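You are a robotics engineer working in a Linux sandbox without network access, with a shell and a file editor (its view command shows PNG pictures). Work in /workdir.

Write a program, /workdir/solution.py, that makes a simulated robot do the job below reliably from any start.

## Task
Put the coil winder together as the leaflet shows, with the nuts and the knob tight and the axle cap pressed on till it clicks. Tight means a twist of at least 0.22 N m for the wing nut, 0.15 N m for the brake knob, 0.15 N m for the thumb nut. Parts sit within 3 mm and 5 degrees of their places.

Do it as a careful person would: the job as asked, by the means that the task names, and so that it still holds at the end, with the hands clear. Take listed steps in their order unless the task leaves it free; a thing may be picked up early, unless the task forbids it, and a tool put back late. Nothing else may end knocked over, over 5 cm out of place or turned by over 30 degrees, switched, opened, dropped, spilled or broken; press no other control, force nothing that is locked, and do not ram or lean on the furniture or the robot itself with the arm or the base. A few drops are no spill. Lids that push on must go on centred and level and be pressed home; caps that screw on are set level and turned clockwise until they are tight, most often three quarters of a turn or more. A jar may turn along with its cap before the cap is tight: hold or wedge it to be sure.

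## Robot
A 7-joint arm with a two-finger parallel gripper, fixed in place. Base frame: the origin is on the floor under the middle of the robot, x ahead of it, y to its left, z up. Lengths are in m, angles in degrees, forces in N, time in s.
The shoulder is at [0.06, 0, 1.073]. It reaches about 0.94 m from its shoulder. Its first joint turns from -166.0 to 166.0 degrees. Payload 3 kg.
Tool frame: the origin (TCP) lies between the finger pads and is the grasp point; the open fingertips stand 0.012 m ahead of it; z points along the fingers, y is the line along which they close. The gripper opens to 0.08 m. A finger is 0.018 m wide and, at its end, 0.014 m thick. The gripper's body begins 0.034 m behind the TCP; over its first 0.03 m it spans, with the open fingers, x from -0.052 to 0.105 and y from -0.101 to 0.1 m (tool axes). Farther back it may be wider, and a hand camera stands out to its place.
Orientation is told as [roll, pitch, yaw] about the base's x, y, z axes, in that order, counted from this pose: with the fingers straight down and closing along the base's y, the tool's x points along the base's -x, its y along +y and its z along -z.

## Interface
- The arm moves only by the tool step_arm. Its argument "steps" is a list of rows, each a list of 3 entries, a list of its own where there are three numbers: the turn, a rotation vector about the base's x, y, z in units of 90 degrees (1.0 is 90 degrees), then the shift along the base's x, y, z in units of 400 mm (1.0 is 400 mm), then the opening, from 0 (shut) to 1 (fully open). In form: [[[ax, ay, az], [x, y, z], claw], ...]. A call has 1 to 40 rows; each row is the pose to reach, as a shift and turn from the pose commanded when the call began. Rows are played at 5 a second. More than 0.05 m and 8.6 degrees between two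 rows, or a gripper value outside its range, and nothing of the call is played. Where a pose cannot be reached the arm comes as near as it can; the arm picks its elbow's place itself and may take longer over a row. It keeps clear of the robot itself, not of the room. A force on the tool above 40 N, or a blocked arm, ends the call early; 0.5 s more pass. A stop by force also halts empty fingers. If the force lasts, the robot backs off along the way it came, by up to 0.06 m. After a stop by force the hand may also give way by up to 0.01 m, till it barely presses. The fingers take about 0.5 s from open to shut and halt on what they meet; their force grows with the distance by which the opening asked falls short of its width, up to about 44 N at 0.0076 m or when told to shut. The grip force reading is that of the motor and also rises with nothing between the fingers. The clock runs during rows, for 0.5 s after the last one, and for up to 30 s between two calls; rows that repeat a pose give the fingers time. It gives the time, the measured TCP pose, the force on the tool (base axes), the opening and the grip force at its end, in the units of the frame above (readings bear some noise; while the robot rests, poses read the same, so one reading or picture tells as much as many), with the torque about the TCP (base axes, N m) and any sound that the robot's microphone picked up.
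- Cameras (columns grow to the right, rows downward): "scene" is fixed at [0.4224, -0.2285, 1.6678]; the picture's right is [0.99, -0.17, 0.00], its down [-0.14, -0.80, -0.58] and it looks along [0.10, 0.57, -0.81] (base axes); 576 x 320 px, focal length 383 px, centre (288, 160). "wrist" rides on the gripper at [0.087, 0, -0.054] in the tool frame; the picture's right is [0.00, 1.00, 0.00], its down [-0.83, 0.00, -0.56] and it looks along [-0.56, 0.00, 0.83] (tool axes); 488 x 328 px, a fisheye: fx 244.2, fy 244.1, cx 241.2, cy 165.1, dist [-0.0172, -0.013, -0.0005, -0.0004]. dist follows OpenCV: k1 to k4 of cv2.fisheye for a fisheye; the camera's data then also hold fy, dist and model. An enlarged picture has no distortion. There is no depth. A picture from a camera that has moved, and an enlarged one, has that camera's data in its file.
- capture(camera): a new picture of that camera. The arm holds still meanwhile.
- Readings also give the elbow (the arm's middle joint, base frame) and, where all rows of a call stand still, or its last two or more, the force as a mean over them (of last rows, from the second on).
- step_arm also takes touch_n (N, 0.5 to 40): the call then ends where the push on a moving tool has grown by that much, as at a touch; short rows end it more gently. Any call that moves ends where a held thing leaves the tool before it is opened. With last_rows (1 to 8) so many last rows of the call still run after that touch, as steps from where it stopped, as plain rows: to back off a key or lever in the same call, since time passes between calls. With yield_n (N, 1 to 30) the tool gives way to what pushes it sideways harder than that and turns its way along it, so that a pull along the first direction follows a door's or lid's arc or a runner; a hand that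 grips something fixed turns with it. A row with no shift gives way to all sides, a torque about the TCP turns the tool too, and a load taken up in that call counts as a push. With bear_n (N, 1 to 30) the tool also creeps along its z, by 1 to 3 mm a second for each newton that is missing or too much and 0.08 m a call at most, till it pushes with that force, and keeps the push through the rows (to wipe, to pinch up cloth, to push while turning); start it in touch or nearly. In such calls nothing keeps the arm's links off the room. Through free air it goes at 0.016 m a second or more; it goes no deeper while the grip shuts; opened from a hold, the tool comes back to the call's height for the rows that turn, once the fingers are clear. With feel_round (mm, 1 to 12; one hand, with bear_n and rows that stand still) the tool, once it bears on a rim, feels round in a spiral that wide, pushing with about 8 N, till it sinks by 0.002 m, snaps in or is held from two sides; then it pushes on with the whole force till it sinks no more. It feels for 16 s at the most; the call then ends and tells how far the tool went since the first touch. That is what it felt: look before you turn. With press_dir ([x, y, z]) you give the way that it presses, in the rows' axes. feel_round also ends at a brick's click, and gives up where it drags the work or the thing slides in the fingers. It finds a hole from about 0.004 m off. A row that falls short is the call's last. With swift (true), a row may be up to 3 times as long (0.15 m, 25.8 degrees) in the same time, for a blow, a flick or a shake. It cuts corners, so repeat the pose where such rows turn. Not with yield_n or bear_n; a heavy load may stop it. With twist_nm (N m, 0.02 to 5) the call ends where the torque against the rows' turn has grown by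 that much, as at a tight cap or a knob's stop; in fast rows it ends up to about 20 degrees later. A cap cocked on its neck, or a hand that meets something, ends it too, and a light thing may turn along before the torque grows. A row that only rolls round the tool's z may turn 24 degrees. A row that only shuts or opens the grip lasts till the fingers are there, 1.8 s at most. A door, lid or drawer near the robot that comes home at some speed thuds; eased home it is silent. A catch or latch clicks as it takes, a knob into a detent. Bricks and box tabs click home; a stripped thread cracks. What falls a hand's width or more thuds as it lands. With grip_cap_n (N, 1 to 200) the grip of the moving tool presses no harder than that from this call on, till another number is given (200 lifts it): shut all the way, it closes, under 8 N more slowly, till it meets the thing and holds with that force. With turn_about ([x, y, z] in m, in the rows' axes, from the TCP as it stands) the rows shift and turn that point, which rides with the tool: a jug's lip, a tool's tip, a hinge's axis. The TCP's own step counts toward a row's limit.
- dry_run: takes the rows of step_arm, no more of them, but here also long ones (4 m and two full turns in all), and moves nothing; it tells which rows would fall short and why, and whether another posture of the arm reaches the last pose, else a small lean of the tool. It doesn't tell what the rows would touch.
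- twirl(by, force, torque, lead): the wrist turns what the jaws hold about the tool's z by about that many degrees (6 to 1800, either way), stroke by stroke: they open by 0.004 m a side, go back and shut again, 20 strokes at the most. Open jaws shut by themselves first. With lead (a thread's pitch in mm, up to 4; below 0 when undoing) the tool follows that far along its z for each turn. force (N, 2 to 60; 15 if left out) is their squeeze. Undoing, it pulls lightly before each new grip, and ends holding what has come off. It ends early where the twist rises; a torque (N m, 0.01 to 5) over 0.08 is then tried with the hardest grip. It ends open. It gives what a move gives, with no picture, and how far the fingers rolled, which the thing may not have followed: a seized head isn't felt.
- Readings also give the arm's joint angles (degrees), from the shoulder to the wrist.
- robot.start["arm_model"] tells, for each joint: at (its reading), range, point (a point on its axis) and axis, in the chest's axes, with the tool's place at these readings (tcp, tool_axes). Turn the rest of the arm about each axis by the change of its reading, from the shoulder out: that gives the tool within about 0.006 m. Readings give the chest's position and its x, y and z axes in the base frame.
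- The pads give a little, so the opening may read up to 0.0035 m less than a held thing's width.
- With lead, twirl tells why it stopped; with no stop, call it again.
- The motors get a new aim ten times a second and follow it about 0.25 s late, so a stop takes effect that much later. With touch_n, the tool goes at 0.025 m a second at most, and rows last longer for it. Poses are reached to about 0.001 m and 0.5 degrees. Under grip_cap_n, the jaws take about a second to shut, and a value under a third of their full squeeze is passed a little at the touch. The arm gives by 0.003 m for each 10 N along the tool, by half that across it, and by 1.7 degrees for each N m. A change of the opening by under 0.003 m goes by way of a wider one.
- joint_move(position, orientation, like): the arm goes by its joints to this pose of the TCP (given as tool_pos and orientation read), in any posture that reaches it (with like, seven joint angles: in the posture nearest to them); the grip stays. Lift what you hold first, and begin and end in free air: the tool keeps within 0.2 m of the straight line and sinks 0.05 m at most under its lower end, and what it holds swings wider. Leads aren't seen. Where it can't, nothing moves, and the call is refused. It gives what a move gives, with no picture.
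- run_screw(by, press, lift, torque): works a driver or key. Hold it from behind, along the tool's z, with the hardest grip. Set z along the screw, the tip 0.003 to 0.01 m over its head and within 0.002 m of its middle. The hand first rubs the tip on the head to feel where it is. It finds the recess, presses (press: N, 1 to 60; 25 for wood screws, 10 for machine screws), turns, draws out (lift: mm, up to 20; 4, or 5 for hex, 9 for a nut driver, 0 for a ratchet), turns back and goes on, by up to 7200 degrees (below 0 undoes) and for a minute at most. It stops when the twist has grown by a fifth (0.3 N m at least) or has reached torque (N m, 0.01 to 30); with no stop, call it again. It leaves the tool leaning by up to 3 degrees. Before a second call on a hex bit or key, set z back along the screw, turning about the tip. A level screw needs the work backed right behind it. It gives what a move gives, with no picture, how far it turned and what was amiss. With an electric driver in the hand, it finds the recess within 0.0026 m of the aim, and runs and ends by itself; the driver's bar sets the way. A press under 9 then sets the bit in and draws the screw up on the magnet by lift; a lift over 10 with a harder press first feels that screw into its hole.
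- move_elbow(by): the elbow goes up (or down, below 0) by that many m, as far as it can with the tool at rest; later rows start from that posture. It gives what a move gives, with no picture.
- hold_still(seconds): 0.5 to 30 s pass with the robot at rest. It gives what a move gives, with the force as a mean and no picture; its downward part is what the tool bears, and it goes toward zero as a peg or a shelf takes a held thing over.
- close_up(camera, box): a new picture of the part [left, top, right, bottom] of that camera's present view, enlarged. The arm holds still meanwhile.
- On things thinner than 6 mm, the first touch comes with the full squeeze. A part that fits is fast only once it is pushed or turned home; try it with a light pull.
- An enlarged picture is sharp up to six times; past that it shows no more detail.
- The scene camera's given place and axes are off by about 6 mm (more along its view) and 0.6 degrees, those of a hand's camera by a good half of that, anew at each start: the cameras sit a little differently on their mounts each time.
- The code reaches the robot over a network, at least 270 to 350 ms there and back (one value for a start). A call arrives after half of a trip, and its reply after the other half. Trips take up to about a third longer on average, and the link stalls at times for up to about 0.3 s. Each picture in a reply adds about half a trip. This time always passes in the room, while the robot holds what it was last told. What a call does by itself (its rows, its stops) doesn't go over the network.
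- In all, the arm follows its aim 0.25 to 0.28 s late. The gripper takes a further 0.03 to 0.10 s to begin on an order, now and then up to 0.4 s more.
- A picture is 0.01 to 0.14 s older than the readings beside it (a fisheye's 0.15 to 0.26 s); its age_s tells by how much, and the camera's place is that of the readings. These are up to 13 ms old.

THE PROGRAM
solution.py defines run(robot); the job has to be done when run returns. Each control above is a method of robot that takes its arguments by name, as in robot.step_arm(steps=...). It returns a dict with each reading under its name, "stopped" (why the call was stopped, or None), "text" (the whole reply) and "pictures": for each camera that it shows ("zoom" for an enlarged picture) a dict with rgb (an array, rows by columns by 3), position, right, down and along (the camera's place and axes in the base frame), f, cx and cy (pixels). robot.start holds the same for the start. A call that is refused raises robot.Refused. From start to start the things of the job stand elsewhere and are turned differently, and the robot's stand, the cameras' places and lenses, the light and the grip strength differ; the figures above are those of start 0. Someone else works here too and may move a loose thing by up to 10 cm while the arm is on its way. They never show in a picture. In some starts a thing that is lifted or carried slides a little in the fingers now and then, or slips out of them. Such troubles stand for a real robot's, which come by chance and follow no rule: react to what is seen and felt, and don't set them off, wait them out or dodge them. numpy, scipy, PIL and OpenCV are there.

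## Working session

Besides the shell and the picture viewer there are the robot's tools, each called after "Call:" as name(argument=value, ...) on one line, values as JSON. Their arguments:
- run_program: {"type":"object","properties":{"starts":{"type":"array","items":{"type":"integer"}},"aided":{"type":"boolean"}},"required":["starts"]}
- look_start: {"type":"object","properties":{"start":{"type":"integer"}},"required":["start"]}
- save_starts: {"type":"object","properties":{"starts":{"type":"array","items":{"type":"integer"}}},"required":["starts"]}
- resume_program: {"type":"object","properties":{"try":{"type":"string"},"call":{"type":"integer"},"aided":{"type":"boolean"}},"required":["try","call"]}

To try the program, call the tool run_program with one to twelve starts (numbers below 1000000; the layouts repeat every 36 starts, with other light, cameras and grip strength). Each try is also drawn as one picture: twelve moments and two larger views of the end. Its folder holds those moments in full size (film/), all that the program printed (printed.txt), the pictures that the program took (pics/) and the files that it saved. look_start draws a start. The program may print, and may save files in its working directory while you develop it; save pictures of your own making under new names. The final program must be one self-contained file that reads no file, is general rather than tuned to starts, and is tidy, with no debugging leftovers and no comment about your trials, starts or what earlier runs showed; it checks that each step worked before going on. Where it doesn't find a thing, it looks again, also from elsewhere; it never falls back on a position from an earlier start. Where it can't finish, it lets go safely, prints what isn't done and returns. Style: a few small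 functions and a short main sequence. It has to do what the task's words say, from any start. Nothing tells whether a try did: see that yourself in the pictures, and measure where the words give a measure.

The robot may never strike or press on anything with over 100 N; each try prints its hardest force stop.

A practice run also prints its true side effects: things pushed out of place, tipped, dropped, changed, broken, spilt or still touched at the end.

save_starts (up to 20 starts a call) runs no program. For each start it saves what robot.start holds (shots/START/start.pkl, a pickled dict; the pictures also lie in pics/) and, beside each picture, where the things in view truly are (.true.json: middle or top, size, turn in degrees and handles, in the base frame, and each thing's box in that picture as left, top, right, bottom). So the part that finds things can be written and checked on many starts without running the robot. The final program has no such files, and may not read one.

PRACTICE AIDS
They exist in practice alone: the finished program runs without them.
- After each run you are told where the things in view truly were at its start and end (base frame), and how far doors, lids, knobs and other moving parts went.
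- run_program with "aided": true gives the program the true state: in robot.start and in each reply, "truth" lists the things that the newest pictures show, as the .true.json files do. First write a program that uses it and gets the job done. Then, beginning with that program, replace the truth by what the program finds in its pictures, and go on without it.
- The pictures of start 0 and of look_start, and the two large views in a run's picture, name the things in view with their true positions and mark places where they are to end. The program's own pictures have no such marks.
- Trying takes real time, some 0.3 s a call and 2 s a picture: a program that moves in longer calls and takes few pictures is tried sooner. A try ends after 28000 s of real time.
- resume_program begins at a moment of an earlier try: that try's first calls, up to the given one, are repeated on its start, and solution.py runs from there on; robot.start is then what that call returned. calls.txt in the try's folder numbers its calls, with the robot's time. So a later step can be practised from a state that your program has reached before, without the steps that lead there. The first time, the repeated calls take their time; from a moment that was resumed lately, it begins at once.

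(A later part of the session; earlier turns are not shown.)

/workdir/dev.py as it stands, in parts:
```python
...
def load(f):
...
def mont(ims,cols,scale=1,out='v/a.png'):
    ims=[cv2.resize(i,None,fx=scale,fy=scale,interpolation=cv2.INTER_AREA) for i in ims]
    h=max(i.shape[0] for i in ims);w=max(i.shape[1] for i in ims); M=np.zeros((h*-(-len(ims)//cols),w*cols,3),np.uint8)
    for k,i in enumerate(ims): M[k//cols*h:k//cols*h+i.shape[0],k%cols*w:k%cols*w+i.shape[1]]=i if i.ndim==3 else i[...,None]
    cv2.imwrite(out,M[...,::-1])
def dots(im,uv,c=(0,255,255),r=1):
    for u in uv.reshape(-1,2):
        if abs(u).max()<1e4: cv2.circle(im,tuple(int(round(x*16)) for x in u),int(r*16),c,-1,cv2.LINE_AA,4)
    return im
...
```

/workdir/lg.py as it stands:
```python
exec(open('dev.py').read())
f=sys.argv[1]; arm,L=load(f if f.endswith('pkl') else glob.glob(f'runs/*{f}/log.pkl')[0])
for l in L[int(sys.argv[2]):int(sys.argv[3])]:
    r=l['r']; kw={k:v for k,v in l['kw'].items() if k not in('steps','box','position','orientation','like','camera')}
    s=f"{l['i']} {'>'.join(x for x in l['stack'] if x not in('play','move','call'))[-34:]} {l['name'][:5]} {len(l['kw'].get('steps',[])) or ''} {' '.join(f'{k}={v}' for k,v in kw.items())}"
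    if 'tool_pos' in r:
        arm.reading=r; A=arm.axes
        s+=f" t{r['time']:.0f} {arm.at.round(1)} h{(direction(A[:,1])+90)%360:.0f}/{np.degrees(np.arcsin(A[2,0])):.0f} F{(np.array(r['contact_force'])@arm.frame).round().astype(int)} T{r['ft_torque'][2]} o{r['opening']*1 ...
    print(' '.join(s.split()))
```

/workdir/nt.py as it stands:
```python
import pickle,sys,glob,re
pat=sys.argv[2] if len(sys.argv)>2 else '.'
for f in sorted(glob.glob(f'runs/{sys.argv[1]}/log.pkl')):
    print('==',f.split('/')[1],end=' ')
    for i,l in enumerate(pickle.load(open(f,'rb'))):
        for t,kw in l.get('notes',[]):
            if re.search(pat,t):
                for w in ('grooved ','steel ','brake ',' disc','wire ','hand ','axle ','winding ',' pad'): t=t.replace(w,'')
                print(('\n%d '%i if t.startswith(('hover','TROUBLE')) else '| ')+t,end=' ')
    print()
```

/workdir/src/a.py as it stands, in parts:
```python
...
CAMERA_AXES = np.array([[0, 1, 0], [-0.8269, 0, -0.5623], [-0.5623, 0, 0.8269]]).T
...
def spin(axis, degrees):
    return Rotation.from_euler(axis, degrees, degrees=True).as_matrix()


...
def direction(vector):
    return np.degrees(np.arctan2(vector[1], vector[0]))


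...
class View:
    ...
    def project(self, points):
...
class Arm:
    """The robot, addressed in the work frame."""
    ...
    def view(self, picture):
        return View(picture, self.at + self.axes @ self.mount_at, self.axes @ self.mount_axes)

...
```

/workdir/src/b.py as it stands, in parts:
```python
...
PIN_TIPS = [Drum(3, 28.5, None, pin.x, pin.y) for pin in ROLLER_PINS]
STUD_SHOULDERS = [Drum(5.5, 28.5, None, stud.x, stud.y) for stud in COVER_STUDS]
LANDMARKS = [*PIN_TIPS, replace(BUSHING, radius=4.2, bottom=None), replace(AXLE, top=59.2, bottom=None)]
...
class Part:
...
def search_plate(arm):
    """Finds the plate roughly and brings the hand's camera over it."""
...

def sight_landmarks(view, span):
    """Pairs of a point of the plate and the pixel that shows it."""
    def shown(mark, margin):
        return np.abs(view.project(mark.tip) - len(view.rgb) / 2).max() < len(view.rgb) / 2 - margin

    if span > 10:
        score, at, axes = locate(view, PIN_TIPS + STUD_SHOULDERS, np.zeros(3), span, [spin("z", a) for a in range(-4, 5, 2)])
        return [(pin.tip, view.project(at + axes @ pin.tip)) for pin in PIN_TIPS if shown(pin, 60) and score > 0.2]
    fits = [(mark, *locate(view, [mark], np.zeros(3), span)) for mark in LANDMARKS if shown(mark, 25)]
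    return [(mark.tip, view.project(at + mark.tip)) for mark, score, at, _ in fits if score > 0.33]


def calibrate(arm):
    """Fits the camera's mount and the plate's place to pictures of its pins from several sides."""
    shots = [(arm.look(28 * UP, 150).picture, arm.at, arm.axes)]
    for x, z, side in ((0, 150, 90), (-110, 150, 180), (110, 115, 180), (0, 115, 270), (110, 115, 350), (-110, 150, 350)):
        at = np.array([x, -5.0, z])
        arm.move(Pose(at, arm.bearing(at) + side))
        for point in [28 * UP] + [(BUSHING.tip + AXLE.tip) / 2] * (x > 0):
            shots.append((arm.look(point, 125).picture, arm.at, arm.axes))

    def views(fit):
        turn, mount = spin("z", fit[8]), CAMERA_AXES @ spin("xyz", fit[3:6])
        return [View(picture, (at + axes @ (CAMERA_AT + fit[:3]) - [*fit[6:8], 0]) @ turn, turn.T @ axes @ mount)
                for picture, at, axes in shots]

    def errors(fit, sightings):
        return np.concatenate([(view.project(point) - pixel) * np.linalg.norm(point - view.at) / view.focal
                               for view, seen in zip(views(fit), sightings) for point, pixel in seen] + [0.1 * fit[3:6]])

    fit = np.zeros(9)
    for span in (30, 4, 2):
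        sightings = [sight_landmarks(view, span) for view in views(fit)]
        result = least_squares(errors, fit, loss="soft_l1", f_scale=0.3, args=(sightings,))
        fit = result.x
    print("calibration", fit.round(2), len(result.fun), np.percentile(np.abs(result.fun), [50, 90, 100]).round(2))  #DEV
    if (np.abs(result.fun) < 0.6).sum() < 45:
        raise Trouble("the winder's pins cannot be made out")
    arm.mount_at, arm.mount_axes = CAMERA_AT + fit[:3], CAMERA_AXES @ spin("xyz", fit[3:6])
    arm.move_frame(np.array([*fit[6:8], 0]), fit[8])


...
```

View /workdir/start0/pics/000_scene.png

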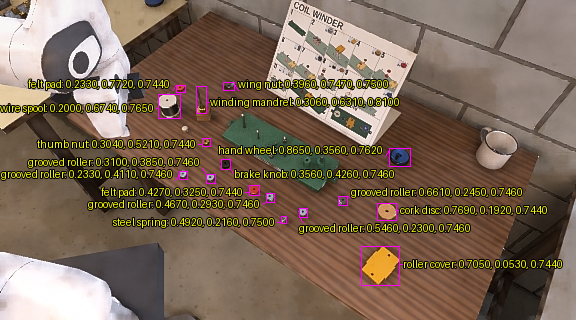

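```bash
cd /workdir && cat > /tmp/q.py <<'E'
exec(open('dev.py').read())
arm,L=load('runs/016_start10/log.pkl')
print(L[80]['r']['text'][:900])
print(arm.shoulder, arm.origin, direction(arm.frame[:,0]))
for l in L:
    if l['name'] in('step_arm','start'): print(l['i'],l['r']['tool_pos'],l['r']['joint angles'],l['r']['elbow'])
print(L[0]['r']['arm_model'])
E
python3 /tmp/q.py
```

```text
Traceback (most recent call last):
  File "/tmp/q.py", line 1, in <module>
    exec(open('dev.py').read())
    ~~~~^^^^^^^^^^^^^^^^^^^^^^^
  File "<string>", line 2, in <module>
  File "src/a.py", line 11, in <module>
    from scipy.optimize import least_squares
  File "scipy/linalg/_cythonized_array_utils.pyx", line 11, in init scipy.linalg._cythonized_array_utils
  File "/workdir/nt.py", line 3, in <module>
    for f in sorted(glob.glob(f'runs/{sys.argv[1]}/log.pkl')):
                                      ~~~~~~~~^^^
IndexError: list index out of range
```

```bash
cd /workdir && python3 lg.py 016_start15 0 40; cat > /tmp/q2.py <<'E'
exec(open('dev.py').read())
arm,L=load('runs/016_start15/log.pkl')
mont([cv2.resize(l['pic']['rgb'],(360,int(360*l['pic']['rgb'].shape[0]/l['pic']['rgb'].shape[1]))) for l in L if 'pic' in l][2:14],4)
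E
python3 /tmp/q2.py
```

```text
== 016_start15 
0 start t0 [114.4 429.8 353.5] h180/0 F[0 0 1] T0.0 o79.8 q8,137,80
1 __init__ captu
2 __init__ hold_ seconds=0.5 t2 [114.4 429.8 353.5] h180/0 F[0 0 0] T0.02 o79.8 q8,137,80
3 explore>search_plate>scene captu
4 explore>search_plate step_ 7 t5 [366.5 426.5 328.5] h235/0 F[0 0 0] T0.0 o79.8 q-11,123,-0
5 explore>search_plate>look>settle hold_ seconds=0.5 t6 [365.8 426.5 328.3] h234/0 F[-1 0 -1] T-0.02 o79.8 q-11,123,0
6 explore>search_plate>look captu
7 explore>calibrate>look>settle hold_ seconds=0.5 t9 [365.8 426.5 328.3] h234/0 F[1 0 0] T-0.04 o79.8 q-11,123,0
8 explore>calibrate>look close
9 explore>calibrate step_ 12 t13 [408.8 473.5 149.8] h144/0 F[0 0 1] T0.01 o79.8 q-17,119,83
10 explore>calibrate>look>settle hold_ seconds=0.5 t14 [408.6 473.3 149.6] h144/0 F[0 0 1] T0.01 o79.8 q-17,119,83
11 explore>calibrate>look close
12 explore>calibrate step_ 13 t18 [328.4 550.8 151.4] h244/0 F[-1 0 0] T0.01 o79.8 q1,113,1
13 explore>calibrate>look>settle hold_ seconds=0.5 t20 [328.5 550.7 151.4] h244/0 F[ 0 1 -1] T-0.02 o79.8 q1,113,1
14 explore>calibrate>look close
15 explore>calibrate step_ 6 t22 [489.1 396.7 114.8] h223/0 F[1 1 0] T0.03 o79.8 q-5,120,-3
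16 explore>calibrate>look>settle hold_ seconds=0.5 t24 [489.2 396.7 114.9] h223/0 F[0 0 0] T-0.01 o79.8 q-6,120,-3
17 explore>calibrate>look close
18 explore>calibrate>look>settle hold_ seconds=0.5 t26 [489.2 396.7 114.9] h223/0 F[0 0 0] T0.0 o79.8 q-6,120,-3
19 explore>calibrate>look close
20 explore>calibrate step_ 13 t30 [407.4 473.6 115.1] h324/0 F[ 1 -1 0] T0.0 o79.8 q14,119,-83
21 explore>calibrate>look>settle hold_ seconds=0.5 t31 [407.6 473.6 115. ] h324/0 F[0 0 0] T0.0 o79.8 q14,119,-82
22 explore>calibrate>look close
23 explore>calibrate step_ 9 t34 [486.2 400. 115.1] h33/0 F[-1 0 0] T-0.05 o79.8 q24,119,-158
24 explore>calibrate>look>settle hold_ seconds=0.5 t36 [486. 400.1 115.2] h33/0 F[0 0 0] T0.02 o79.8 q24,119,-158
25 explore>calibrate>look close
26 explore>calibrate>look>settle hold_ seconds=0.5 t38 [486. 400.1 115.2] h33/0 F[0 0 0] T-0.02 o79.8 q24,119,-158
27 explore>calibrate>look close
28 explore>calibrate step_ 6 t40 [327.2 551.3 148. ] h54/0 F[0 0 0] T-0.04 o79.8 q31,113,-156
29 explore>calibrate>look>settle hold_ seconds=0.5 t41 [327.5 551. 148.4] h54/0 F[0 0 0] T0.02 o79.8 q32,113,-156
30 explore>calibrate>look close
31 step_ 3 t44 [327.1 549.9 239. ] h54/0 F[ 1 1 -1] T-0.03 o79.8 q36,111,-160Traceback (most recent call last):
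  File "/tmp/q2.py", line 1, in <module>
    exec(open('dev.py').read())
    ~~~~^^^^^^^^^^^^^^^^^^^^^^^
  File "<string>", line 2, in <module>
  File "src/a.py", line 11, in <module>
    from scipy.optimize import least_squares
    from ._optimize import *
    from scipy.linalg import cholesky, issymmetric, LinAlgError
    from ._cythonized_array_utils import *
  File "scipy/linalg/_cythonized_array_utils.pyx", line 11, in init scipy.linalg._cythonized_array_utils
    from scipy._lib._array_api import (Array, array_namespace, is_lazy_array,
                                       is_numpy, is_marray, xp_result_device,
                                       xp_size, xp_result_type)
    from scipy._lib.array_api_compat import (
    ...<11 lines>...
    )
    from numpy import *  # noqa: F403  # pyright: ignore[reportWildcardImportFromLibrary]
    ^^^^^^^^^^^^^^^^^^^
  File "<frozen importlib._bootstrap>", line 1418, in _handle_fromlist
  File "<frozen importlib._bootstrap>", line 1420, in _handle_fromlist
    import numpy.f2py as f2py
    from . import diagnose, f2py2e
    from . import (
    ...<8 lines>...
    )
    from .crackfortran import markoutercomma
    from pathlib import Path
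    from ._local import *
    import ntpath
  File "<frozen importlib._bootstrap>", line 1360, in _find_and_load
  File "<frozen importlib._bootstrap>", line 1331, in _find_and_load_unlocked
  File "<frozen importlib._bootstrap>", line 935, in _load_unlocked
  File "<frozen importlib._bootstrap>", line 1176, in exec_module
  File "<frozen ntpath>", line 172, in <module>
  File "/workdir/nt.py", line 3, in <module>
    for f in sorted(glob.glob(f'runs/{sys.argv[1]}/log.pkl')):
                                      ~~~~~~~~^^^
IndexError: list index out of range
```

View /workdir/v/a.png

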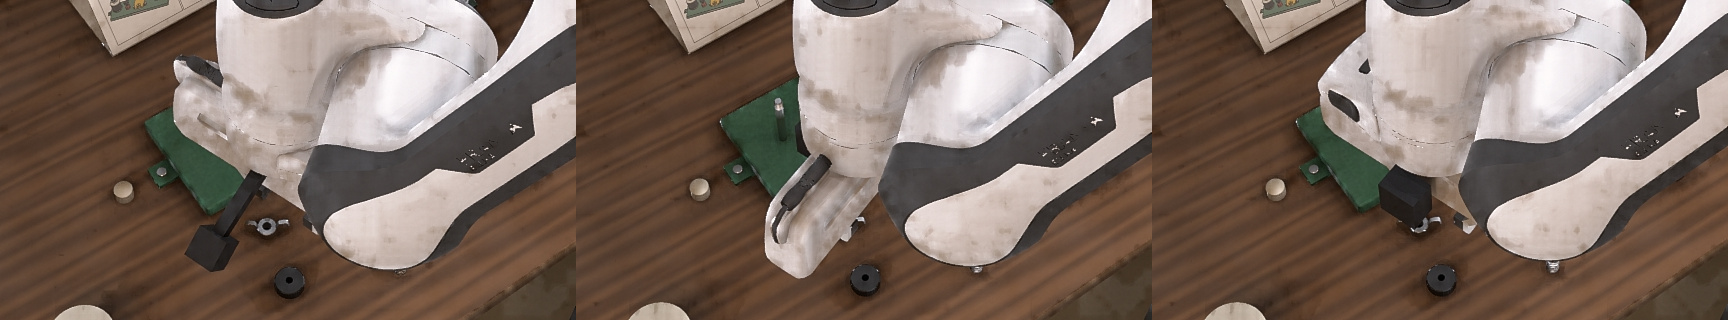

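```bash
cd /workdir; [ -f nt.py ] && mv nt.py notes.py; rm -rf __pycache__; python3 /tmp/q.py; python3 /tmp/q2.py
```

```text
time: 129.1
tool_pos: [0.4533, -0.47, 1.0662]
orientation: [0.1, 0.3, -49.7]
contact_force: [0.3, 0.6, 1.0]
ft_torque: [-0.03, 0.02, 0.0]
opening: 0.08
grip_force: 0.1
joint angles: [-163.8, -50.8, 90.9, 100.5, 51.3, 83.0, -31.7]
elbow: [0.3196, -0.0112, 1.274]
out of reach, approached as far as the arm can: row 2 (row 2: joint 1 at its end (1 is at the shoulder); short by 0.011 m and 1.0 degrees)
joints allow a turn about the tool's z of: [150.0, -180.0]
chest position: [0.0001, 0.0, 1.0731]
chest axes: [[1.0, 0.0, 0.0], [0.0, 1.0, 0.0], [0.0, 0.0, 1.0]]
[   5.51 -485.66  333.  ] [ 407.27 -339.55  740.  ] -135.0054525180477
0 [0.2755, -0.4191, 1.0287] [-60.8, -10.1, -2.0, 136.7, -0.4, 53.4, -62.5] [0.0704, -0.025, 1.402]
4 [0.3507, -0.291, 1.066] [-57.6, -23.9, 12.0, 143.7, 5.3, 59.9, -4.1] [0.0449, 0.0568, 1.3961]
9 [0.3999, -0.3431, 0.8893] [-63.5, 7.3, 17.9, 140.7, -4.7, 32.4, 93.5] [0.135, -0.0917, 1.3757]
12 [0.477, -0.264, 0.89] [-67.1, 10.0, 33.9, 138.5, -10.3, 33.6, 7.3] [0.1518, -0.0944, 1.3742]
15 [0.3244, -0.4232, 0.8553] [-81.1, 14.9, 21.9, 137.5, -10.7, 29.2, 7.3] [0.1123, -0.1481, 1.3582]
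20 [0.4003, -0.3432, 0.8551] [-90.7, 16.7, 42.8, 140.0, -23.5, 29.7, -73.4] [0.1123, -0.1495, 1.3587]
23 [0.3237, -0.4224, 0.8547] [-112.6, 23.0, 51.6, 136.3, -33.7, 33.4, -146.5] [0.056, -0.1828, 1.3437]
28 [0.477, -0.2636, 0.8897] [-99.6, 21.2, 65.4, 137.1, -32.6, 38.4, -146.9] [0.1071, -0.1549, 1.3548]
31 [0.3608, -0.2938, 1.0658] [-113.7, -47.1, 59.8, 139.2, 41.1, 74.2, -33.2] [0.2066, 0.1554, 1.3175]
35 [0.5496, 0.0931, 1.0654] [-78.3, -49.1, 74.1, 124.9, 47.9, 78.2, -35.5] [0.0906, 0.2332, 1.2964]
38 [0.433, -0.0553, 1.0662] [-78.8, -53.2, 58.4, 140.3, 39.4, 85.4, -36.2] [0.0832, 0.2391, 1.2987]
39 [0.4337, -0.0546, 1.0547] [-78.8, -52.7, 59.7, 141.2, 39.9, 83.9, -36.0] [0.0856, 0.2389, 1.2996]
42 [0.322, -0.2531, 1.0542] [-111.1, -39.1, 58.9, 137.0, 26.1, 87.4, -26.7] [0.1832, 0.1318, 1.3442]
43 [0.3221, -0.2529, 1.0395] [-111.2, -38.2, 60.3, 138.4, 26.4, 85.0, -26.4] [0.1853, 0.1296, 1.3482]
46 [0.3218, -0.2528, 1.0536] [-111.1, -39.3, 59.0, 137.2, 26.2, 87.2, -26.9] [0.1859, 0.1316, 1.346]
47 [0.1231, -0.3724, 1.0529] [-132.9, -34.8, 47.5, 142.5, 24.0, 74.1, -21.4] [0.198, 0.0601, 1.3658]
50 [0.1235, -0.372, 1.0654] [-132.0, -35.8, 46.2, 141.7, 23.7, 75.6, -21.6] [0.1975, 0.0661, 1.3605]
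51 [-0.0259, -0.4814, 1.0658] [-140.3, -12.0, 38.5, 129.8, 8.6, 60.4, -6.6] [0.095, -0.0375, 1.3945]
54 [0.0864, -0.6069, 1.0663] [-130.3, 15.2, 46.7, 105.0, -12.1, 65.5, 8.2] [0.0169, -0.1452, 1.3632]
57 [0.2301, -0.4475, 1.0665] [-123.2, -18.2, 50.9, 131.5, 16.1, 61.4, -12.4] [0.1396, 0.0084, 1.3873]
60 [0.3675, -0.3004, 1.0666] [-100.8, -32.9, 51.5, 139.2, 27.6, 65.6, -22.3] [0.1459, 0.1153, 1.3653]
63 [0.5144, -0.162, 1.0648] [-92.2, -28.8, 66.2, 130.1, 28.8, 65.5, -22.3] [0.1401, 0.1215, 1.3642]
66 [0.674, -0.0204, 1.0655] [-120.6, -30.2, 107.5, 102.3, 30.3, 71.0, -19.7] [0.2228, 0.1145, 1.3366]
69 [0.6734, -0.0195, 1.0713] [-120.2, -29.9, 107.0, 101.9, 30.0, 71.5, -19.4] [0.2149, 0.1143, 1.3354]
70 [0.7769, -0.1313, 1.0719] [-152.3, -47.4, 118.8, 71.5, 41.6, 80.1, -19.1] [0.3248, 0.0561, 1.2581]
73 [0.6448, -0.2825, 1.071] [-151.1, -38.7, 108.6, 92.2, 37.3, 77.1, -22.1] [0.2894, 0.0363, 1.305]
74 [0.6449, -0.2832, 1.0658] [-151.4, -39.0, 108.9, 92.5, 37.6, 76.6, -22.4] [0.2929, 0.0397, 1.3011]
77 [0.4946, -0.4273, 1.0661] [-159.5, -35.2, 101.2, 102.9, 36.5, 73.5, -23.8] [0.273, -0.0064, 1.3197]
80 [0.4533, -0.47, 1.0662] [-163.8, -50.8, 90.9, 100.5, 51.3, 83.0, -31.7] [0.3196, -0.0112, 1.274]
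81 [0.4533, -0.4699, 1.0663] [-163.8, -50.8, 90.9, 100.5, 51.2, 83.0, -31.6] [0.3196, -0.0112, 1.274]
{'at': [-60.82, -10.1, -1.95, 136.71, -0.43, 53.37, -62.49], 'range': [[-164.0, 164.0], [-99.0, 99.0], [-164.0, 164.0], [6.0, 174.0], [-164.0, 164.0], [-33.0, 179.0], [-209.0, 119.0]], 'point': [[0.06, 0.0, 0.0], [0.06, 0.0, 0.0], [0.033, 0.0484, 0.3111], [0.0701, -0.0239, 0.3256], [0.2347, -0.3412, 0.1627], [0.2347, -0.3412, 0.1627], [0.2753, -0.4192, 0.0558]], 'axis': [[0.0, 0.0, 1.0], [0.8731, 0.4875, 0.0], [-0.0855, 0.1531, 0.9845], [0.889, 0.458, 0.006], [0.3708, -0.7119, -0.5964], [0.8869, 0.4619, 0.0], [0.0001, -0.0002, -1.0]], 'slides': [False, False, False, False, False, False, False], 'tcp': [0.2753, -0.4192, -0.0442], 'tool_axes': [[-1.0, 0.0, -0.0001], [0.0, 1.0, -0.0002], [0.0001, -0.0002, -1.0]]}
```

View /workdir/v/a.png

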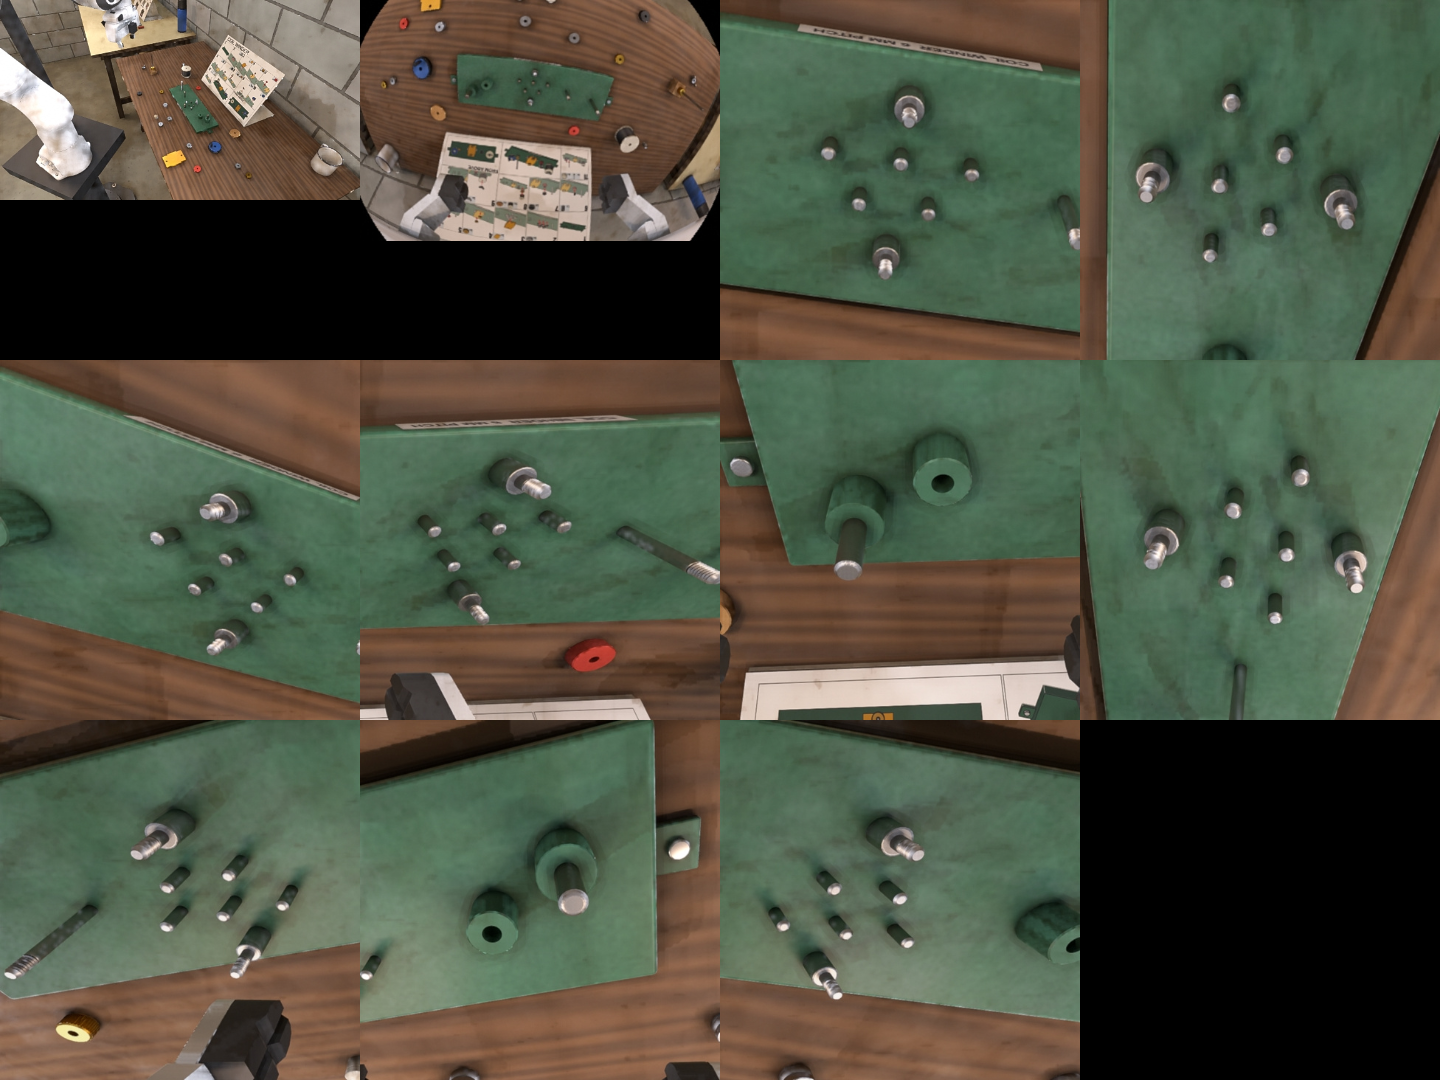

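```bash
cd /workdir && cat >> dev.py <<'E'
class Replay:
    class Refused(Exception): pass
    def __init__(s,L): s.L=L; s.i=0; s.start=L[0]['r']; s.log=[{}]
    def __getattr__(s,name):
        def call(**kw):
            s.i+=1
            if s.i>=len(s.L) or s.L[s.i]['name']!=name: raise EOFError((s.i,name))
            return s.L[s.i]['r']
        return call
def note(*a,**kw): print(*[x if isinstance(x,str) or x is None else np.round(x,2) for x in a])
E
cat > /tmp/q.py <<'E'
exec(open('dev.py').read())
_loc=locate
def locate(view,shapes,at,span,*a,**k):
    r=_loc(view,shapes,at,span,*a,**k)
    if span>10: print(round(r[0],2),r[1],round(direction(r[2][:,0])))
    return r
for s in (15,10,0):
    _,L=load(f'runs/016_start{s}/log.pkl')
    arm=Arm(Replay(L)); search_plate(arm)
    try: calibrate(arm)
    except Trouble as t: print(t)
E
python3 /tmp/q.py
```

```text
0.36 [ 2.86 -1.67  0.  ] 0
0.24 [-0.56 -4.37  0.  ] 0
0.24 [6.19 0.71 0.  ] 0
0.17 [ 5.  -6.9  0. ] -2
0.03 [27.94  2.54  0.  ] -2
0.21 [5.79 3.49 0.  ] 0
0.17 [0.79 5.48 0.  ] 0
0.08 [  5.56 -21.83   0.  ] -4
0.21 [-9.13  5.16  0.  ] 0
calibration [-5.48  5.95  1.68  0.44 -1.05  1.42  1.63 -0.92 -2.88] 47 [0.35 1.42 3.19]
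the winder's pins cannot be made out
0.42 [-1.83 -1.35  0.  ] 0
0.28 [-6.83 -5.79  0.  ] 0
0.27 [-0.95  0.24  0.  ] 0
0.43 [-7.14 -3.1   0.  ] 0
0.02 [20.87  0.48  0.  ] 0
0.24 [-9.21  0.95  0.  ] 0
0.16 [-2.86  2.94  0.  ] 0
0.12 [-2.14  4.76  0.  ] 0
0.38 [-8.33 -2.14  0.  ] 0
calibration [-1.89  1.18  4.48  0.12  0.51  0.58 -7.16 -2.3  -1.01] 85 [0.06 0.21 0.32]
0.41 [-0.63 -1.75  0.  ] -2
0.21 [-4.13  3.57  0.  ] -2
0.29 [ 3.97 -0.87  0.  ] 0
0.19 [ 1.67 -6.19  0.  ] 0
0.01 [23.89  3.41  0.  ] -2
0.19 [10.4   2.38  0.  ] -2
0.19 [ 8.1  13.02  0.  ] 0
0.12 [ 7.62 13.1   0.  ] -2
0.25 [5.16 7.14 0.  ] 0
calibration [-6.99 -0.46  7.35 -0.15  0.04 -0.08 -0.46  3.2  -1.  ] 83 [0.1  0.28 0.41]
```

```bash
cd /workdir && python3 - <<'E'
import re
s=open('src/b.py').read()
a=s.index('def sight_landmarks'); b=s.index('def calibrate')
s=s[:a]+'''def sight_landmarks(view, span, rough):
    """Pairs of a point of the plate and the pixel that shows it."""
    at, axes, half = np.zeros(3), np.eye(3), len(view.rgb) / 2
    marks = [mark for mark in (PIN_TIPS if rough else LANDMARKS) if np.abs(view.project(mark.tip) - half).max() < half - 30]
    if rough:
        _, at, axes = locate(view, PIN_TIPS + STUD_SHOULDERS, at, 30, [spin("z", yaw) for yaw in range(-4, 5, 2)])
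    fits = [(mark, *locate(view, [mark], at, span, [axes])) for mark in marks]
    seen = [(mark.tip, view.project(at + axes @ mark.tip)) for mark, score, at, _ in fits if score > 0.33]
    return seen if len(seen) > 3 or not rough else []


'''+s[b:]
s=s.replace('''    for span in (30, 4, 2):
        sightings = [sight_landmarks(view, span) for view in views(fit)]''','''    for span, rough in ((3, True), (4, False), (2, False)):
        sightings = [sight_landmarks(view, span, rough) for view in views(fit)]''')
open('src/b.py','w').write(s)
E
cat > /tmp/q.py <<'E'
exec(open('dev.py').read())
_s=sight_landmarks
def sight_landmarks(*a):
    r=_s(*a); print(len(r),end=''); return r
for s in (15,10,0,1,2):
    _,L=load(f'runs/016_start{s}/log.pkl')
    arm=Arm(Replay(L)); search_plate(arm)
    try: calibrate(arm)
    except Trouble as t: print(t)
E
python3 /tmp/q.py; python3 lg.py 016_start2 112 145 | cut -c1-190;  python3 lg.py 016_start0 612 640 | cut -c1-190
```

```text
555004505553304515534305505calibration [-5.96  2.81 -7.27  0.96  0.11  0.27 -1.05 -0.78 -1.01] 63 [0.25 0.75 3.56]
555505505555525536555525536calibration [-1.87  1.23  4.49  0.12  0.5   0.58 -7.18 -2.3  -1.01] 85 [0.07 0.18 0.33]
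555500505555503535551303205calibration [-10.4    1.75  -1.66   1.    -0.5   -1.2    2.69   2.47  -0.47] 51 [0.35 1.65 5.49]
the winder's pins cannot be made out
555505505555525535555525535calibration [ 3.    1.86 -2.24  0.24  0.02 -0.12 -0.95 -4.34  1.05] 83 [0.07 0.2  0.35]
555505505555525525555525525calibration [-2.41 -1.83 -0.48  0.03 -0.32 -0.17  3.86  1.96 -0.94] 81 [0.08 0.21 0.45]
112 carry_out>fetch>pick>travel step_ 1 t183 [158.1 -92.5 104.4] h250/0 F[0 1 0] T0.01 o35.9 q26,148,26
113 carry_out>fetch>pick>grip>feel step_ 19 touch_n=5 t188 [159.9 -92.4 18.6] h250/0 F[ 0 1 -1] T0.0 o35.9 q15,144,39
114 carry_out>fetch>pick>grip>fingers step_ 2 grip_cap_n=20 t190 [160. -92.5 18.6] h250/0 F[0 0 0] T-0.01 o20.9 q15,144,39
115 >fetch>pick>sight_held>look>settle hold_ seconds=0.5 t191 [160. -92.5 18.6] h250/0 F[0 0 0] T-0.03 o20.9 q15,144,39
116 rry_out>fetch>pick>sight_held>look close
117 carry_out>fetch>pick step_ 4 t193 [159.1 -92.6 42.6] h250/0 F[1 0 1] T0.01 o20.9 q19,146,36
118 carry_out>set_on>travel step_ 1 t194 [159.5 -92.9 61.8] h250/0 F[0 0 0] T-0.03 o20.9 q22,147,33
119 carry_out>set_on>travel step_ 6 t197 [-16.2 10.5 61.1] h220/0 F[-1 1 0] T-0.02 o0.3 q17,122,78 stopped in row 6: the held thing left the tool; the commanded pose is
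120 carry_out>recover>let_go>fingers step_ 2 grip_cap_n=200 t198 [-16.1 10.5 61. ] h220/0 F[0 0 0] T0.03 o7.9 q17,122,78
121 carry_out>recover>let_go step_ 2 t199 [-16.1 10.9 81.6] h220/0 F[0 0 0] T-0.01 o7.9 q18,122,77
122 carry_out>recover>scan>travel step_ 10 t202 [-15.5 10.2 324.9] h220/0 F[ 0 0 -1] T0.02 o7.9 q24,114,67
123 rry_out>recover>scan>travel>anchor joint t203 [-15.9 10.6 325.9] h220/0 F[0 0 0] T0.02 o7.9 q24,114,67
124 carry_out>recover>scan>travel step_ 9 t206 [ 1.5 -51.9 326.4] h286/0 F[ 0 -1 -1] T0.0 o7.9 q23,128,-3
125 carry_out>recover>scan>look>settle hold_ seconds=0.5 t208 [ 1.4 -51.6 326.4] h286/0 F[0 1 0] T-0.03 o7.9 q23,128,-3
126 carry_out>recover>scan>look close
127 carry_out>fetch>pick>travel step_ 11 t212 [414.5 -57.6 327.3] h240/0 F[ 0 -1 0] T0.0 o36.1 q1,118,0
128 arry_out>fetch>pick>travel>descend step_ 8 t214 [418.3 -57. 104.2] h240/0 F[0 0 0] T-0.01 o36.1 q1,127,0
129 carry_out>fetch>pick>look>settle hold_ seconds=0.5 t216 [417.9 -56.8 104.2] h240/-0 F[ 0 0 -1] T0.05 o36.1 q1,127,0
130 carry_out>fetch>pick>look close
131 carry_out>fetch>pick>travel step_ 1 t217 [416.9 -56.3 104.2] h240/-0 F[ 0 -1 -1] T0.01 o36.1 q1,127,0
132 carry_out>fetch>pick>grip>feel step_ 19 touch_n=5 t222 [415. -56.6 18.4] h240/-0 F[-1 0 -1] T-0.02 o36.1 q1,124,1
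133 carry_out>fetch>pick>grip>fingers step_ 2 grip_cap_n=20 t224 [415. -56.6 18.6] h240/-0 F[-1 0 0] T-0.03 o20.8 q1,124,1
134 >fetch>pick>sight_held>look>settle hold_ seconds=0.5 t225 [415. -56.6 18.6] h240/-0 F[1 0 0] T0.02 o20.8 q1,124,1
135 rry_out>fetch>pick>sight_held>look close
136 carry_out>fetch>pick step_ 4 t228 [414.8 -55.9 41.6] h240/0 F[-1 0 0] T-0.02 o20.8 q1,125,1
137 carry_out>set_on>travel step_ 2 t229 [416.5 -56.6 76.9] h240/0 F[ 0 0 -1] T-0.01 o20.8 q1,126,0
138 carry_out>set_on>travel step_ 1 t230 [416.5 -56.4 76.9] h240/-0 F[ 0 -1 0] T0.02 o20.8 q1,126,0
139 carry_out>set_on>travel step_ 17 t235 [-13.5 -8.8 77.1] h10/0 F[1 0 0] T0.03 o0.1 q30,126,-65 stopped in row 17: the held thing left the tool; the commanded pose is
140 carry_out>recover>let_go>fingers step_ 2 grip_cap_n=200 t237 [-13.5 -8.8 77.1] h10/0 F[-1 0 0] T-0.02 o8.0 q30,126,-65
141 carry_out>recover>let_go step_ 2 t238 [-12.8 -8.2 96.8] h10/0 F[0 0 0] T0.01 o8.0 q31,126,-67
142 carry_out>recover>scan>travel step_ 10 t241 [-11.9 -8.5 326.9] h10/0 F[ 0 0 -1] T-0.01 o8.0 q42,119,-84
143 rry_out>recover>scan>travel>anchor joint t242 [-13.8 -8.6 325.8] h10/0 F[-1 0 -1] T-0.01 o8.0 q42,119,-83
144 carry_out>recover>scan>travel step_ 11 t245 [ 4.5 -71. 325.9] h286/0 F[0 0 0] T0.02 o8.0 q43,131,-9
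612 carry_out>screw_down>turn_by step_ 1 t1163 [-136.2 11.2 89.3] h307/-0 F[ 1 -1 1] T0.26 o16.7 q8,102,-20
613 carry_out>screw_down>turn_by step_ 1 t1164 [-136.2 11.2 89.3] h304/-0 F[0 0 0] T0.13 o16.7 q8,102,-18
614 carry_out>screw_down>turn_by step_ 1 t1165 [-136.3 11.1 89.3] h301/-0 F[ 0 -1 0] T0.31 o16.7 q8,102,-15
615 carry_out>screw_down>turn_by step_ 1 t1167 [-136.3 11.1 89.3] h298/0 F[ 0 0 -1] T0.13 o16.7 q7,102,-12
616 carry_out>screw_down>turn_by step_ 1 t1168 [-136.4 11. 89.3] h295/0 F[ 0 0 -1] T0.27 o16.6 q6,102,-10
617 carry_out>screw_down>turn_by step_ 1 t1169 [-136.4 11. 89.3] h292/0 F[0 1 0] T0.31 o16.7 q6,102,-7
618 carry_out>screw_down>turn_by step_ 1 t1170 [-136.5 11. 89.4] h289/0 F[0 0 0] T0.26 o16.9 q5,102,-4
619 carry_out>screw_down>turn_by step_ 1 t1171 [-136.6 10.9 89.4] h286/0 F[-1 -1 0] T0.22 o16.9 q5,102,-2
620 carry_out>screw_down>turn_by step_ 1 t1172 [-136.7 11. 89.5] h283/0 F[ 0 -1 1] T0.23 o16.9 q4,102,1
621 carry_out>screw_down>turn_by step_ 1 t1174 [-136.7 11.2 89.5] h280/0 F[-1 0 1] T0.4 o16.6 q4,102,3
622 carry_out>let_go>fingers step_ 2 grip_cap_n=200 t1176 [-136.6 11.2 89.3] h279/0 F[0 1 0] T-0.01 o25.0 q4,102,4
623 carry_out>let_go step_ 6 t1178 [-136.7 11.2 150.4] h279/0 F[0 0 0] T-0.02 o25.0 q4,102,4
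624 carry_out>inspect>look>settle hold_ seconds=0.5 t1179 [-136.7 11.3 150. ] h279/0 F[-1 1 0] T0.02 o25.0 q4,102,4
625 carry_out>inspect>look close
626 carry_out>fetch>pick>travel>anchor joint t1181 [-136.7 11.4 149. ] h280/0 F[0 0 0] T-0.02 o25.0 q5,102,3
627 carry_out>fetch>pick>travel step_ 21 t1186 [303.2 164.6 149.6] h79/30 F[-1 0 0] T-0.07 o24.2 q31,62,-178
628 arry_out>fetch>pick>travel>descend step_ 2 t1187 [304. 165.9 109. ] h78/30 F[0 0 1] T0.05 o24.2 q29,59,-178
629 carry_out>fetch>pick>look>settle hold_ seconds=0.5 t1189 [304. 165.7 109.1] h78/30 F[0 0 0] T0.0 o24.2 q29,60,-177
630 carry_out>fetch>pick>look close
631 carry_out>recover>let_go>fingers step_ 2 grip_cap_n=200 t1191 [304. 165.7 109. ] h78/30 F[-1 1 -1] T0.05 o32.0 q29,60,-177
632 carry_out>recover>let_go step_ 2 t1192 [304. 165.5 128.9] h78/30 F[-1 0 0] T-0.03 o32.0 q30,61,-177
633 carry_out>recover>scan>travel step_ 9 t1195 [303.7 165.5 339. ] h78/30 F[0 0 0] T0.03 o32.0 q36,55,-181
634 carry_out>recover>scan>travel step_ 25 t1198 [288.5 127.1 338.7] h17/18 F[0 0 0] T0.01 o32.0 q16,26,-122 REACH
635 step_ 1 t1199 [288.5 126.8 338.9] h17/18 F[0 0 0] T0.0 o32.0 q16,26,-122
```

```bash
cd /workdir && cat > /tmp/q.py <<'E'
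exec(open('dev.py').read())
_l=least_squares
def least_squares(*a,**k):
    r=_l(*a,**k); print(r.status,r.nfev,r.x.round(2),r.cost.round(2),[len(x) for x in k['args'][0]]); 
    if not a[1].any(): print(np.abs(r.fun[:-3]).reshape(-1,2).max(1).round(1))
    return r
for s in (15,0):
    _,L=load(f'runs/016_start{s}/log.pkl')
    arm=Arm(Replay(L)); search_plate(arm)
    try: calibrate(arm)
    except Trouble as t: print(t)
E
python3 /tmp/q.py
```

```text
2 14 [-2.    7.42 -5.57  0.16 -0.71  0.37  0.62  0.74 -1.61] 19.06 [5, 5, 5, 0, 0, 4, 5, 0, 5]
[2.3 1.8 1.4 0.8 0.2 0.2 1.4 1.6 2.4 3.2 1.4 3.2 4.8 6.8 9.1 3.7 3.5 3.7 3.5 0.1 0.3 0.4 0.5 0.6 0.8 1.  1.2 1.4 1.8]
2 7 [-4.84  3.86 -6.95  0.79 -0.14  0.51 -0.78 -0.36 -0.83] 17.92 [5, 5, 3, 3, 0, 4, 5, 1, 5]
2 9 [-5.96  2.81 -7.27  0.96  0.11  0.27 -1.05 -0.78 -1.01] 4.06 [5, 3, 4, 3, 0, 5, 5, 0, 5]
calibration [-5.96  2.81 -7.27  0.96  0.11  0.27 -1.05 -0.78 -1.01] 63 [0.25 0.75 3.56]
2 15 [-9.75  3.63 -1.01  0.7  -1.04 -0.08  2.76  3.26 -1.54] 21.54 [5, 5, 5, 5, 0, 0, 5, 0, 5]
[0.7 0.6 0.3 0.2 0.8 0.9 1.2 0.3 1.  1.2 2.8 3.9 3.3 4.1 3.7 1.8 2.5 1.3 2.3 1.9 2.4 2.  2.3 1.7 2.2 4.3 4.1 4.6 4.4 4.6]
2 7 [-9.21  2.91 -0.53  0.66 -0.86 -0.32  2.56  2.83 -1.2 ] 26.28 [5, 5, 5, 5, 0, 3, 5, 3, 5]
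2 11 [-10.4    1.75  -1.66   1.    -0.5   -1.2    2.69   2.47  -0.47] 8.63 [5, 5, 1, 3, 0, 3, 2, 0, 5]
calibration [-10.4    1.75  -1.66   1.    -0.5   -1.2    2.69   2.47  -0.47] 51 [0.35 1.65 5.49]
the winder's pins cannot be made out
```

```bash
cd /workdir && cat > /tmp/q.py <<'E'
exec(open('dev.py').read())
for s in (15,0,1):
    arm,L=load(f'runs/016_start{s}/log.pkl')
    for l in L[5:31]:
        if 'pic' in l:
            p=l['pic']; arm.reading=l['reading']
            A=arm.axes.T@np.array([p['right'],p['down'],p['along']]).T if s==15 else (arm.frame@arm.axes).T@np.array([p['right'],p['down'],p['along']]).T
            print(s,l['i'],l['kw'].get('box'),p['rgb'].shape,round(p['f']),round(p['cx']),round(p['cy']),np.degrees(Rotation.from_matrix(CAMERA_AXES.T@A).as_rotvec()),p.get('age_s'))
E
python3 /tmp/q.py
```

```text
15 6 None (328, 488, 3) 244 241 165 [0.05 0.05 0.03] 0.233
15 8 [189, 74, 282, 167] (488, 488, 3) 1198 275 479 [0.05 0.04 0.03] 0.244
15 11 [172, 56, 323, 206] (488, 488, 3) 704 222 359 [ 0.04 -0.02 -0.05] 0.213
15 14 [45, 34, 183, 172] (488, 488, 3) 468 602 436 [0.06 0.07 0.06] 0.245
15 17 [311, 80, 459, 228] (488, 488, 3) 438 -129 279 [ 0.04 -0.01  0.02] 0.223
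15 19 [146, 104, 328, 285] (488, 488, 3) 563 257 158 [ 0.04 -0.01  0.02] 0.215
15 22 [144, 65, 320, 242] (488, 488, 3) 600 272 279 [-0.04  0.02  0.03] 0.24
15 25 [39, 104, 182, 248] (488, 488, 3) 508 614 208 [-0.08 -0.02 -0.07] 0.244
15 27 [144, 39, 351, 246] (488, 488, 3) 480 226 304 [-0.08 -0.02 -0.07] 0.216
15 30 [299, 80, 430, 210] (488, 488, 3) 589 -143 315 [-0.03 -0.04 -0.02] 0.238
0 6 None (328, 488, 3) 244 241 165 [-0.1  -0.11 -0.04] 0.234
0 8 [183, 67, 278, 162] (488, 488, 3) 1153 300 502 [-0.1  -0.11 -0.04] 0.229
0 11 [174, 57, 325, 208] (488, 488, 3) 705 215 355 [-0.06  0.12  0.02] 0.227
0 14 [47, 57, 181, 191] (488, 488, 3) 526 621 380 [-0.09 -0.11 -0.05] 0.254
0 17 [309, 58, 463, 212] (488, 488, 3) 385 -111 332 [-0.14 -0.02 -0.02] 0.226
0 19 [147, 105, 326, 284] (488, 488, 3) 575 258 157 [-0.14 -0.02 -0.02] 0.238
0 22 [147, 66, 322, 242] (488, 488, 3) 607 264 278 [-0.01 -0.09 -0.04] 0.229
0 25 [47, 122, 186, 261] (488, 488, 3) 532 611 156 [0.14 0.03 0.01] 0.247
0 27 [133, 40, 340, 247] (488, 488, 3) 481 257 302 [0.14 0.03 0.01] 0.24
0 30 [299, 56, 433, 190] (488, 488, 3) 533 -129 384 [0.11 0.08 0.  ] 0.238
1 6 None (328, 488, 3) 244 241 165 [ 0.   -0.07 -0.02] 0.156
1 8 [182, 85, 274, 177] (488, 488, 3) 1225 316 427 [-0.   -0.07 -0.02] 0.177
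1 11 [171, 56, 321, 207] (488, 488, 3) 710 227 358 [-0.11 -0.02 -0.01] 0.161
1 14 [45, 48, 181, 184] (488, 488, 3) 498 614 401 [ 0.04 -0.1   0.  ] 0.178
1 17 [310, 60, 464, 215] (488, 488, 3) 384 -112 325 [ 0.01 -0.02 -0.05] 0.176
1 19 [147, 108, 328, 288] (488, 488, 3) 564 255 148 [ 0.01 -0.02 -0.05] 0.18
1 22 [144, 66, 320, 242] (488, 488, 3) 604 272 278 [0.1  0.06 0.02] 0.174
1 25 [46, 121, 186, 261] (488, 488, 3) 525 609 158 [0.01 0.07 0.05] 0.162
1 27 [133, 38, 342, 246] (488, 488, 3) 474 254 305 [0.02 0.07 0.05] 0.166
1 30 [298, 66, 432, 200] (488, 488, 3) 553 -132 353 [-0.01  0.06  0.01] 0.154
```

```bash
cd /workdir && cat > /tmp/q.py <<'E'
exec(open('dev.py').read())
_s=sight_landmarks; ims=[]
def sight_landmarks(view,span,rough):
    r=_s(view,span,rough)
    if rough and r:
        im=view.rgb.copy(); dots(im,np.array([p for _,p in r]),(255,0,0),2); dots(im,view.project(np.array([p for p,_ in r])),(0,255,255),2); ims.append(im[100:400,100:400])
    return r
for s in (15,0):
    _,L=load(f'runs/016_start{s}/log.pkl')
    arm=Arm(Replay(L)); search_plate(arm)
    try: calibrate(arm)
    except Trouble as t: print(t)
mont(ims,6,.9)
E
python3 /tmp/q.py
```

```text
calibration [-5.96  2.81 -7.27  0.96  0.11  0.27 -1.05 -0.78 -1.01] 63 [0.25 0.75 3.56]
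calibration [-10.4    1.75  -1.66   1.    -0.5   -1.2    2.69   2.47  -0.47] 51 [0.35 1.65 5.49]
the winder's pins cannot be made out
```

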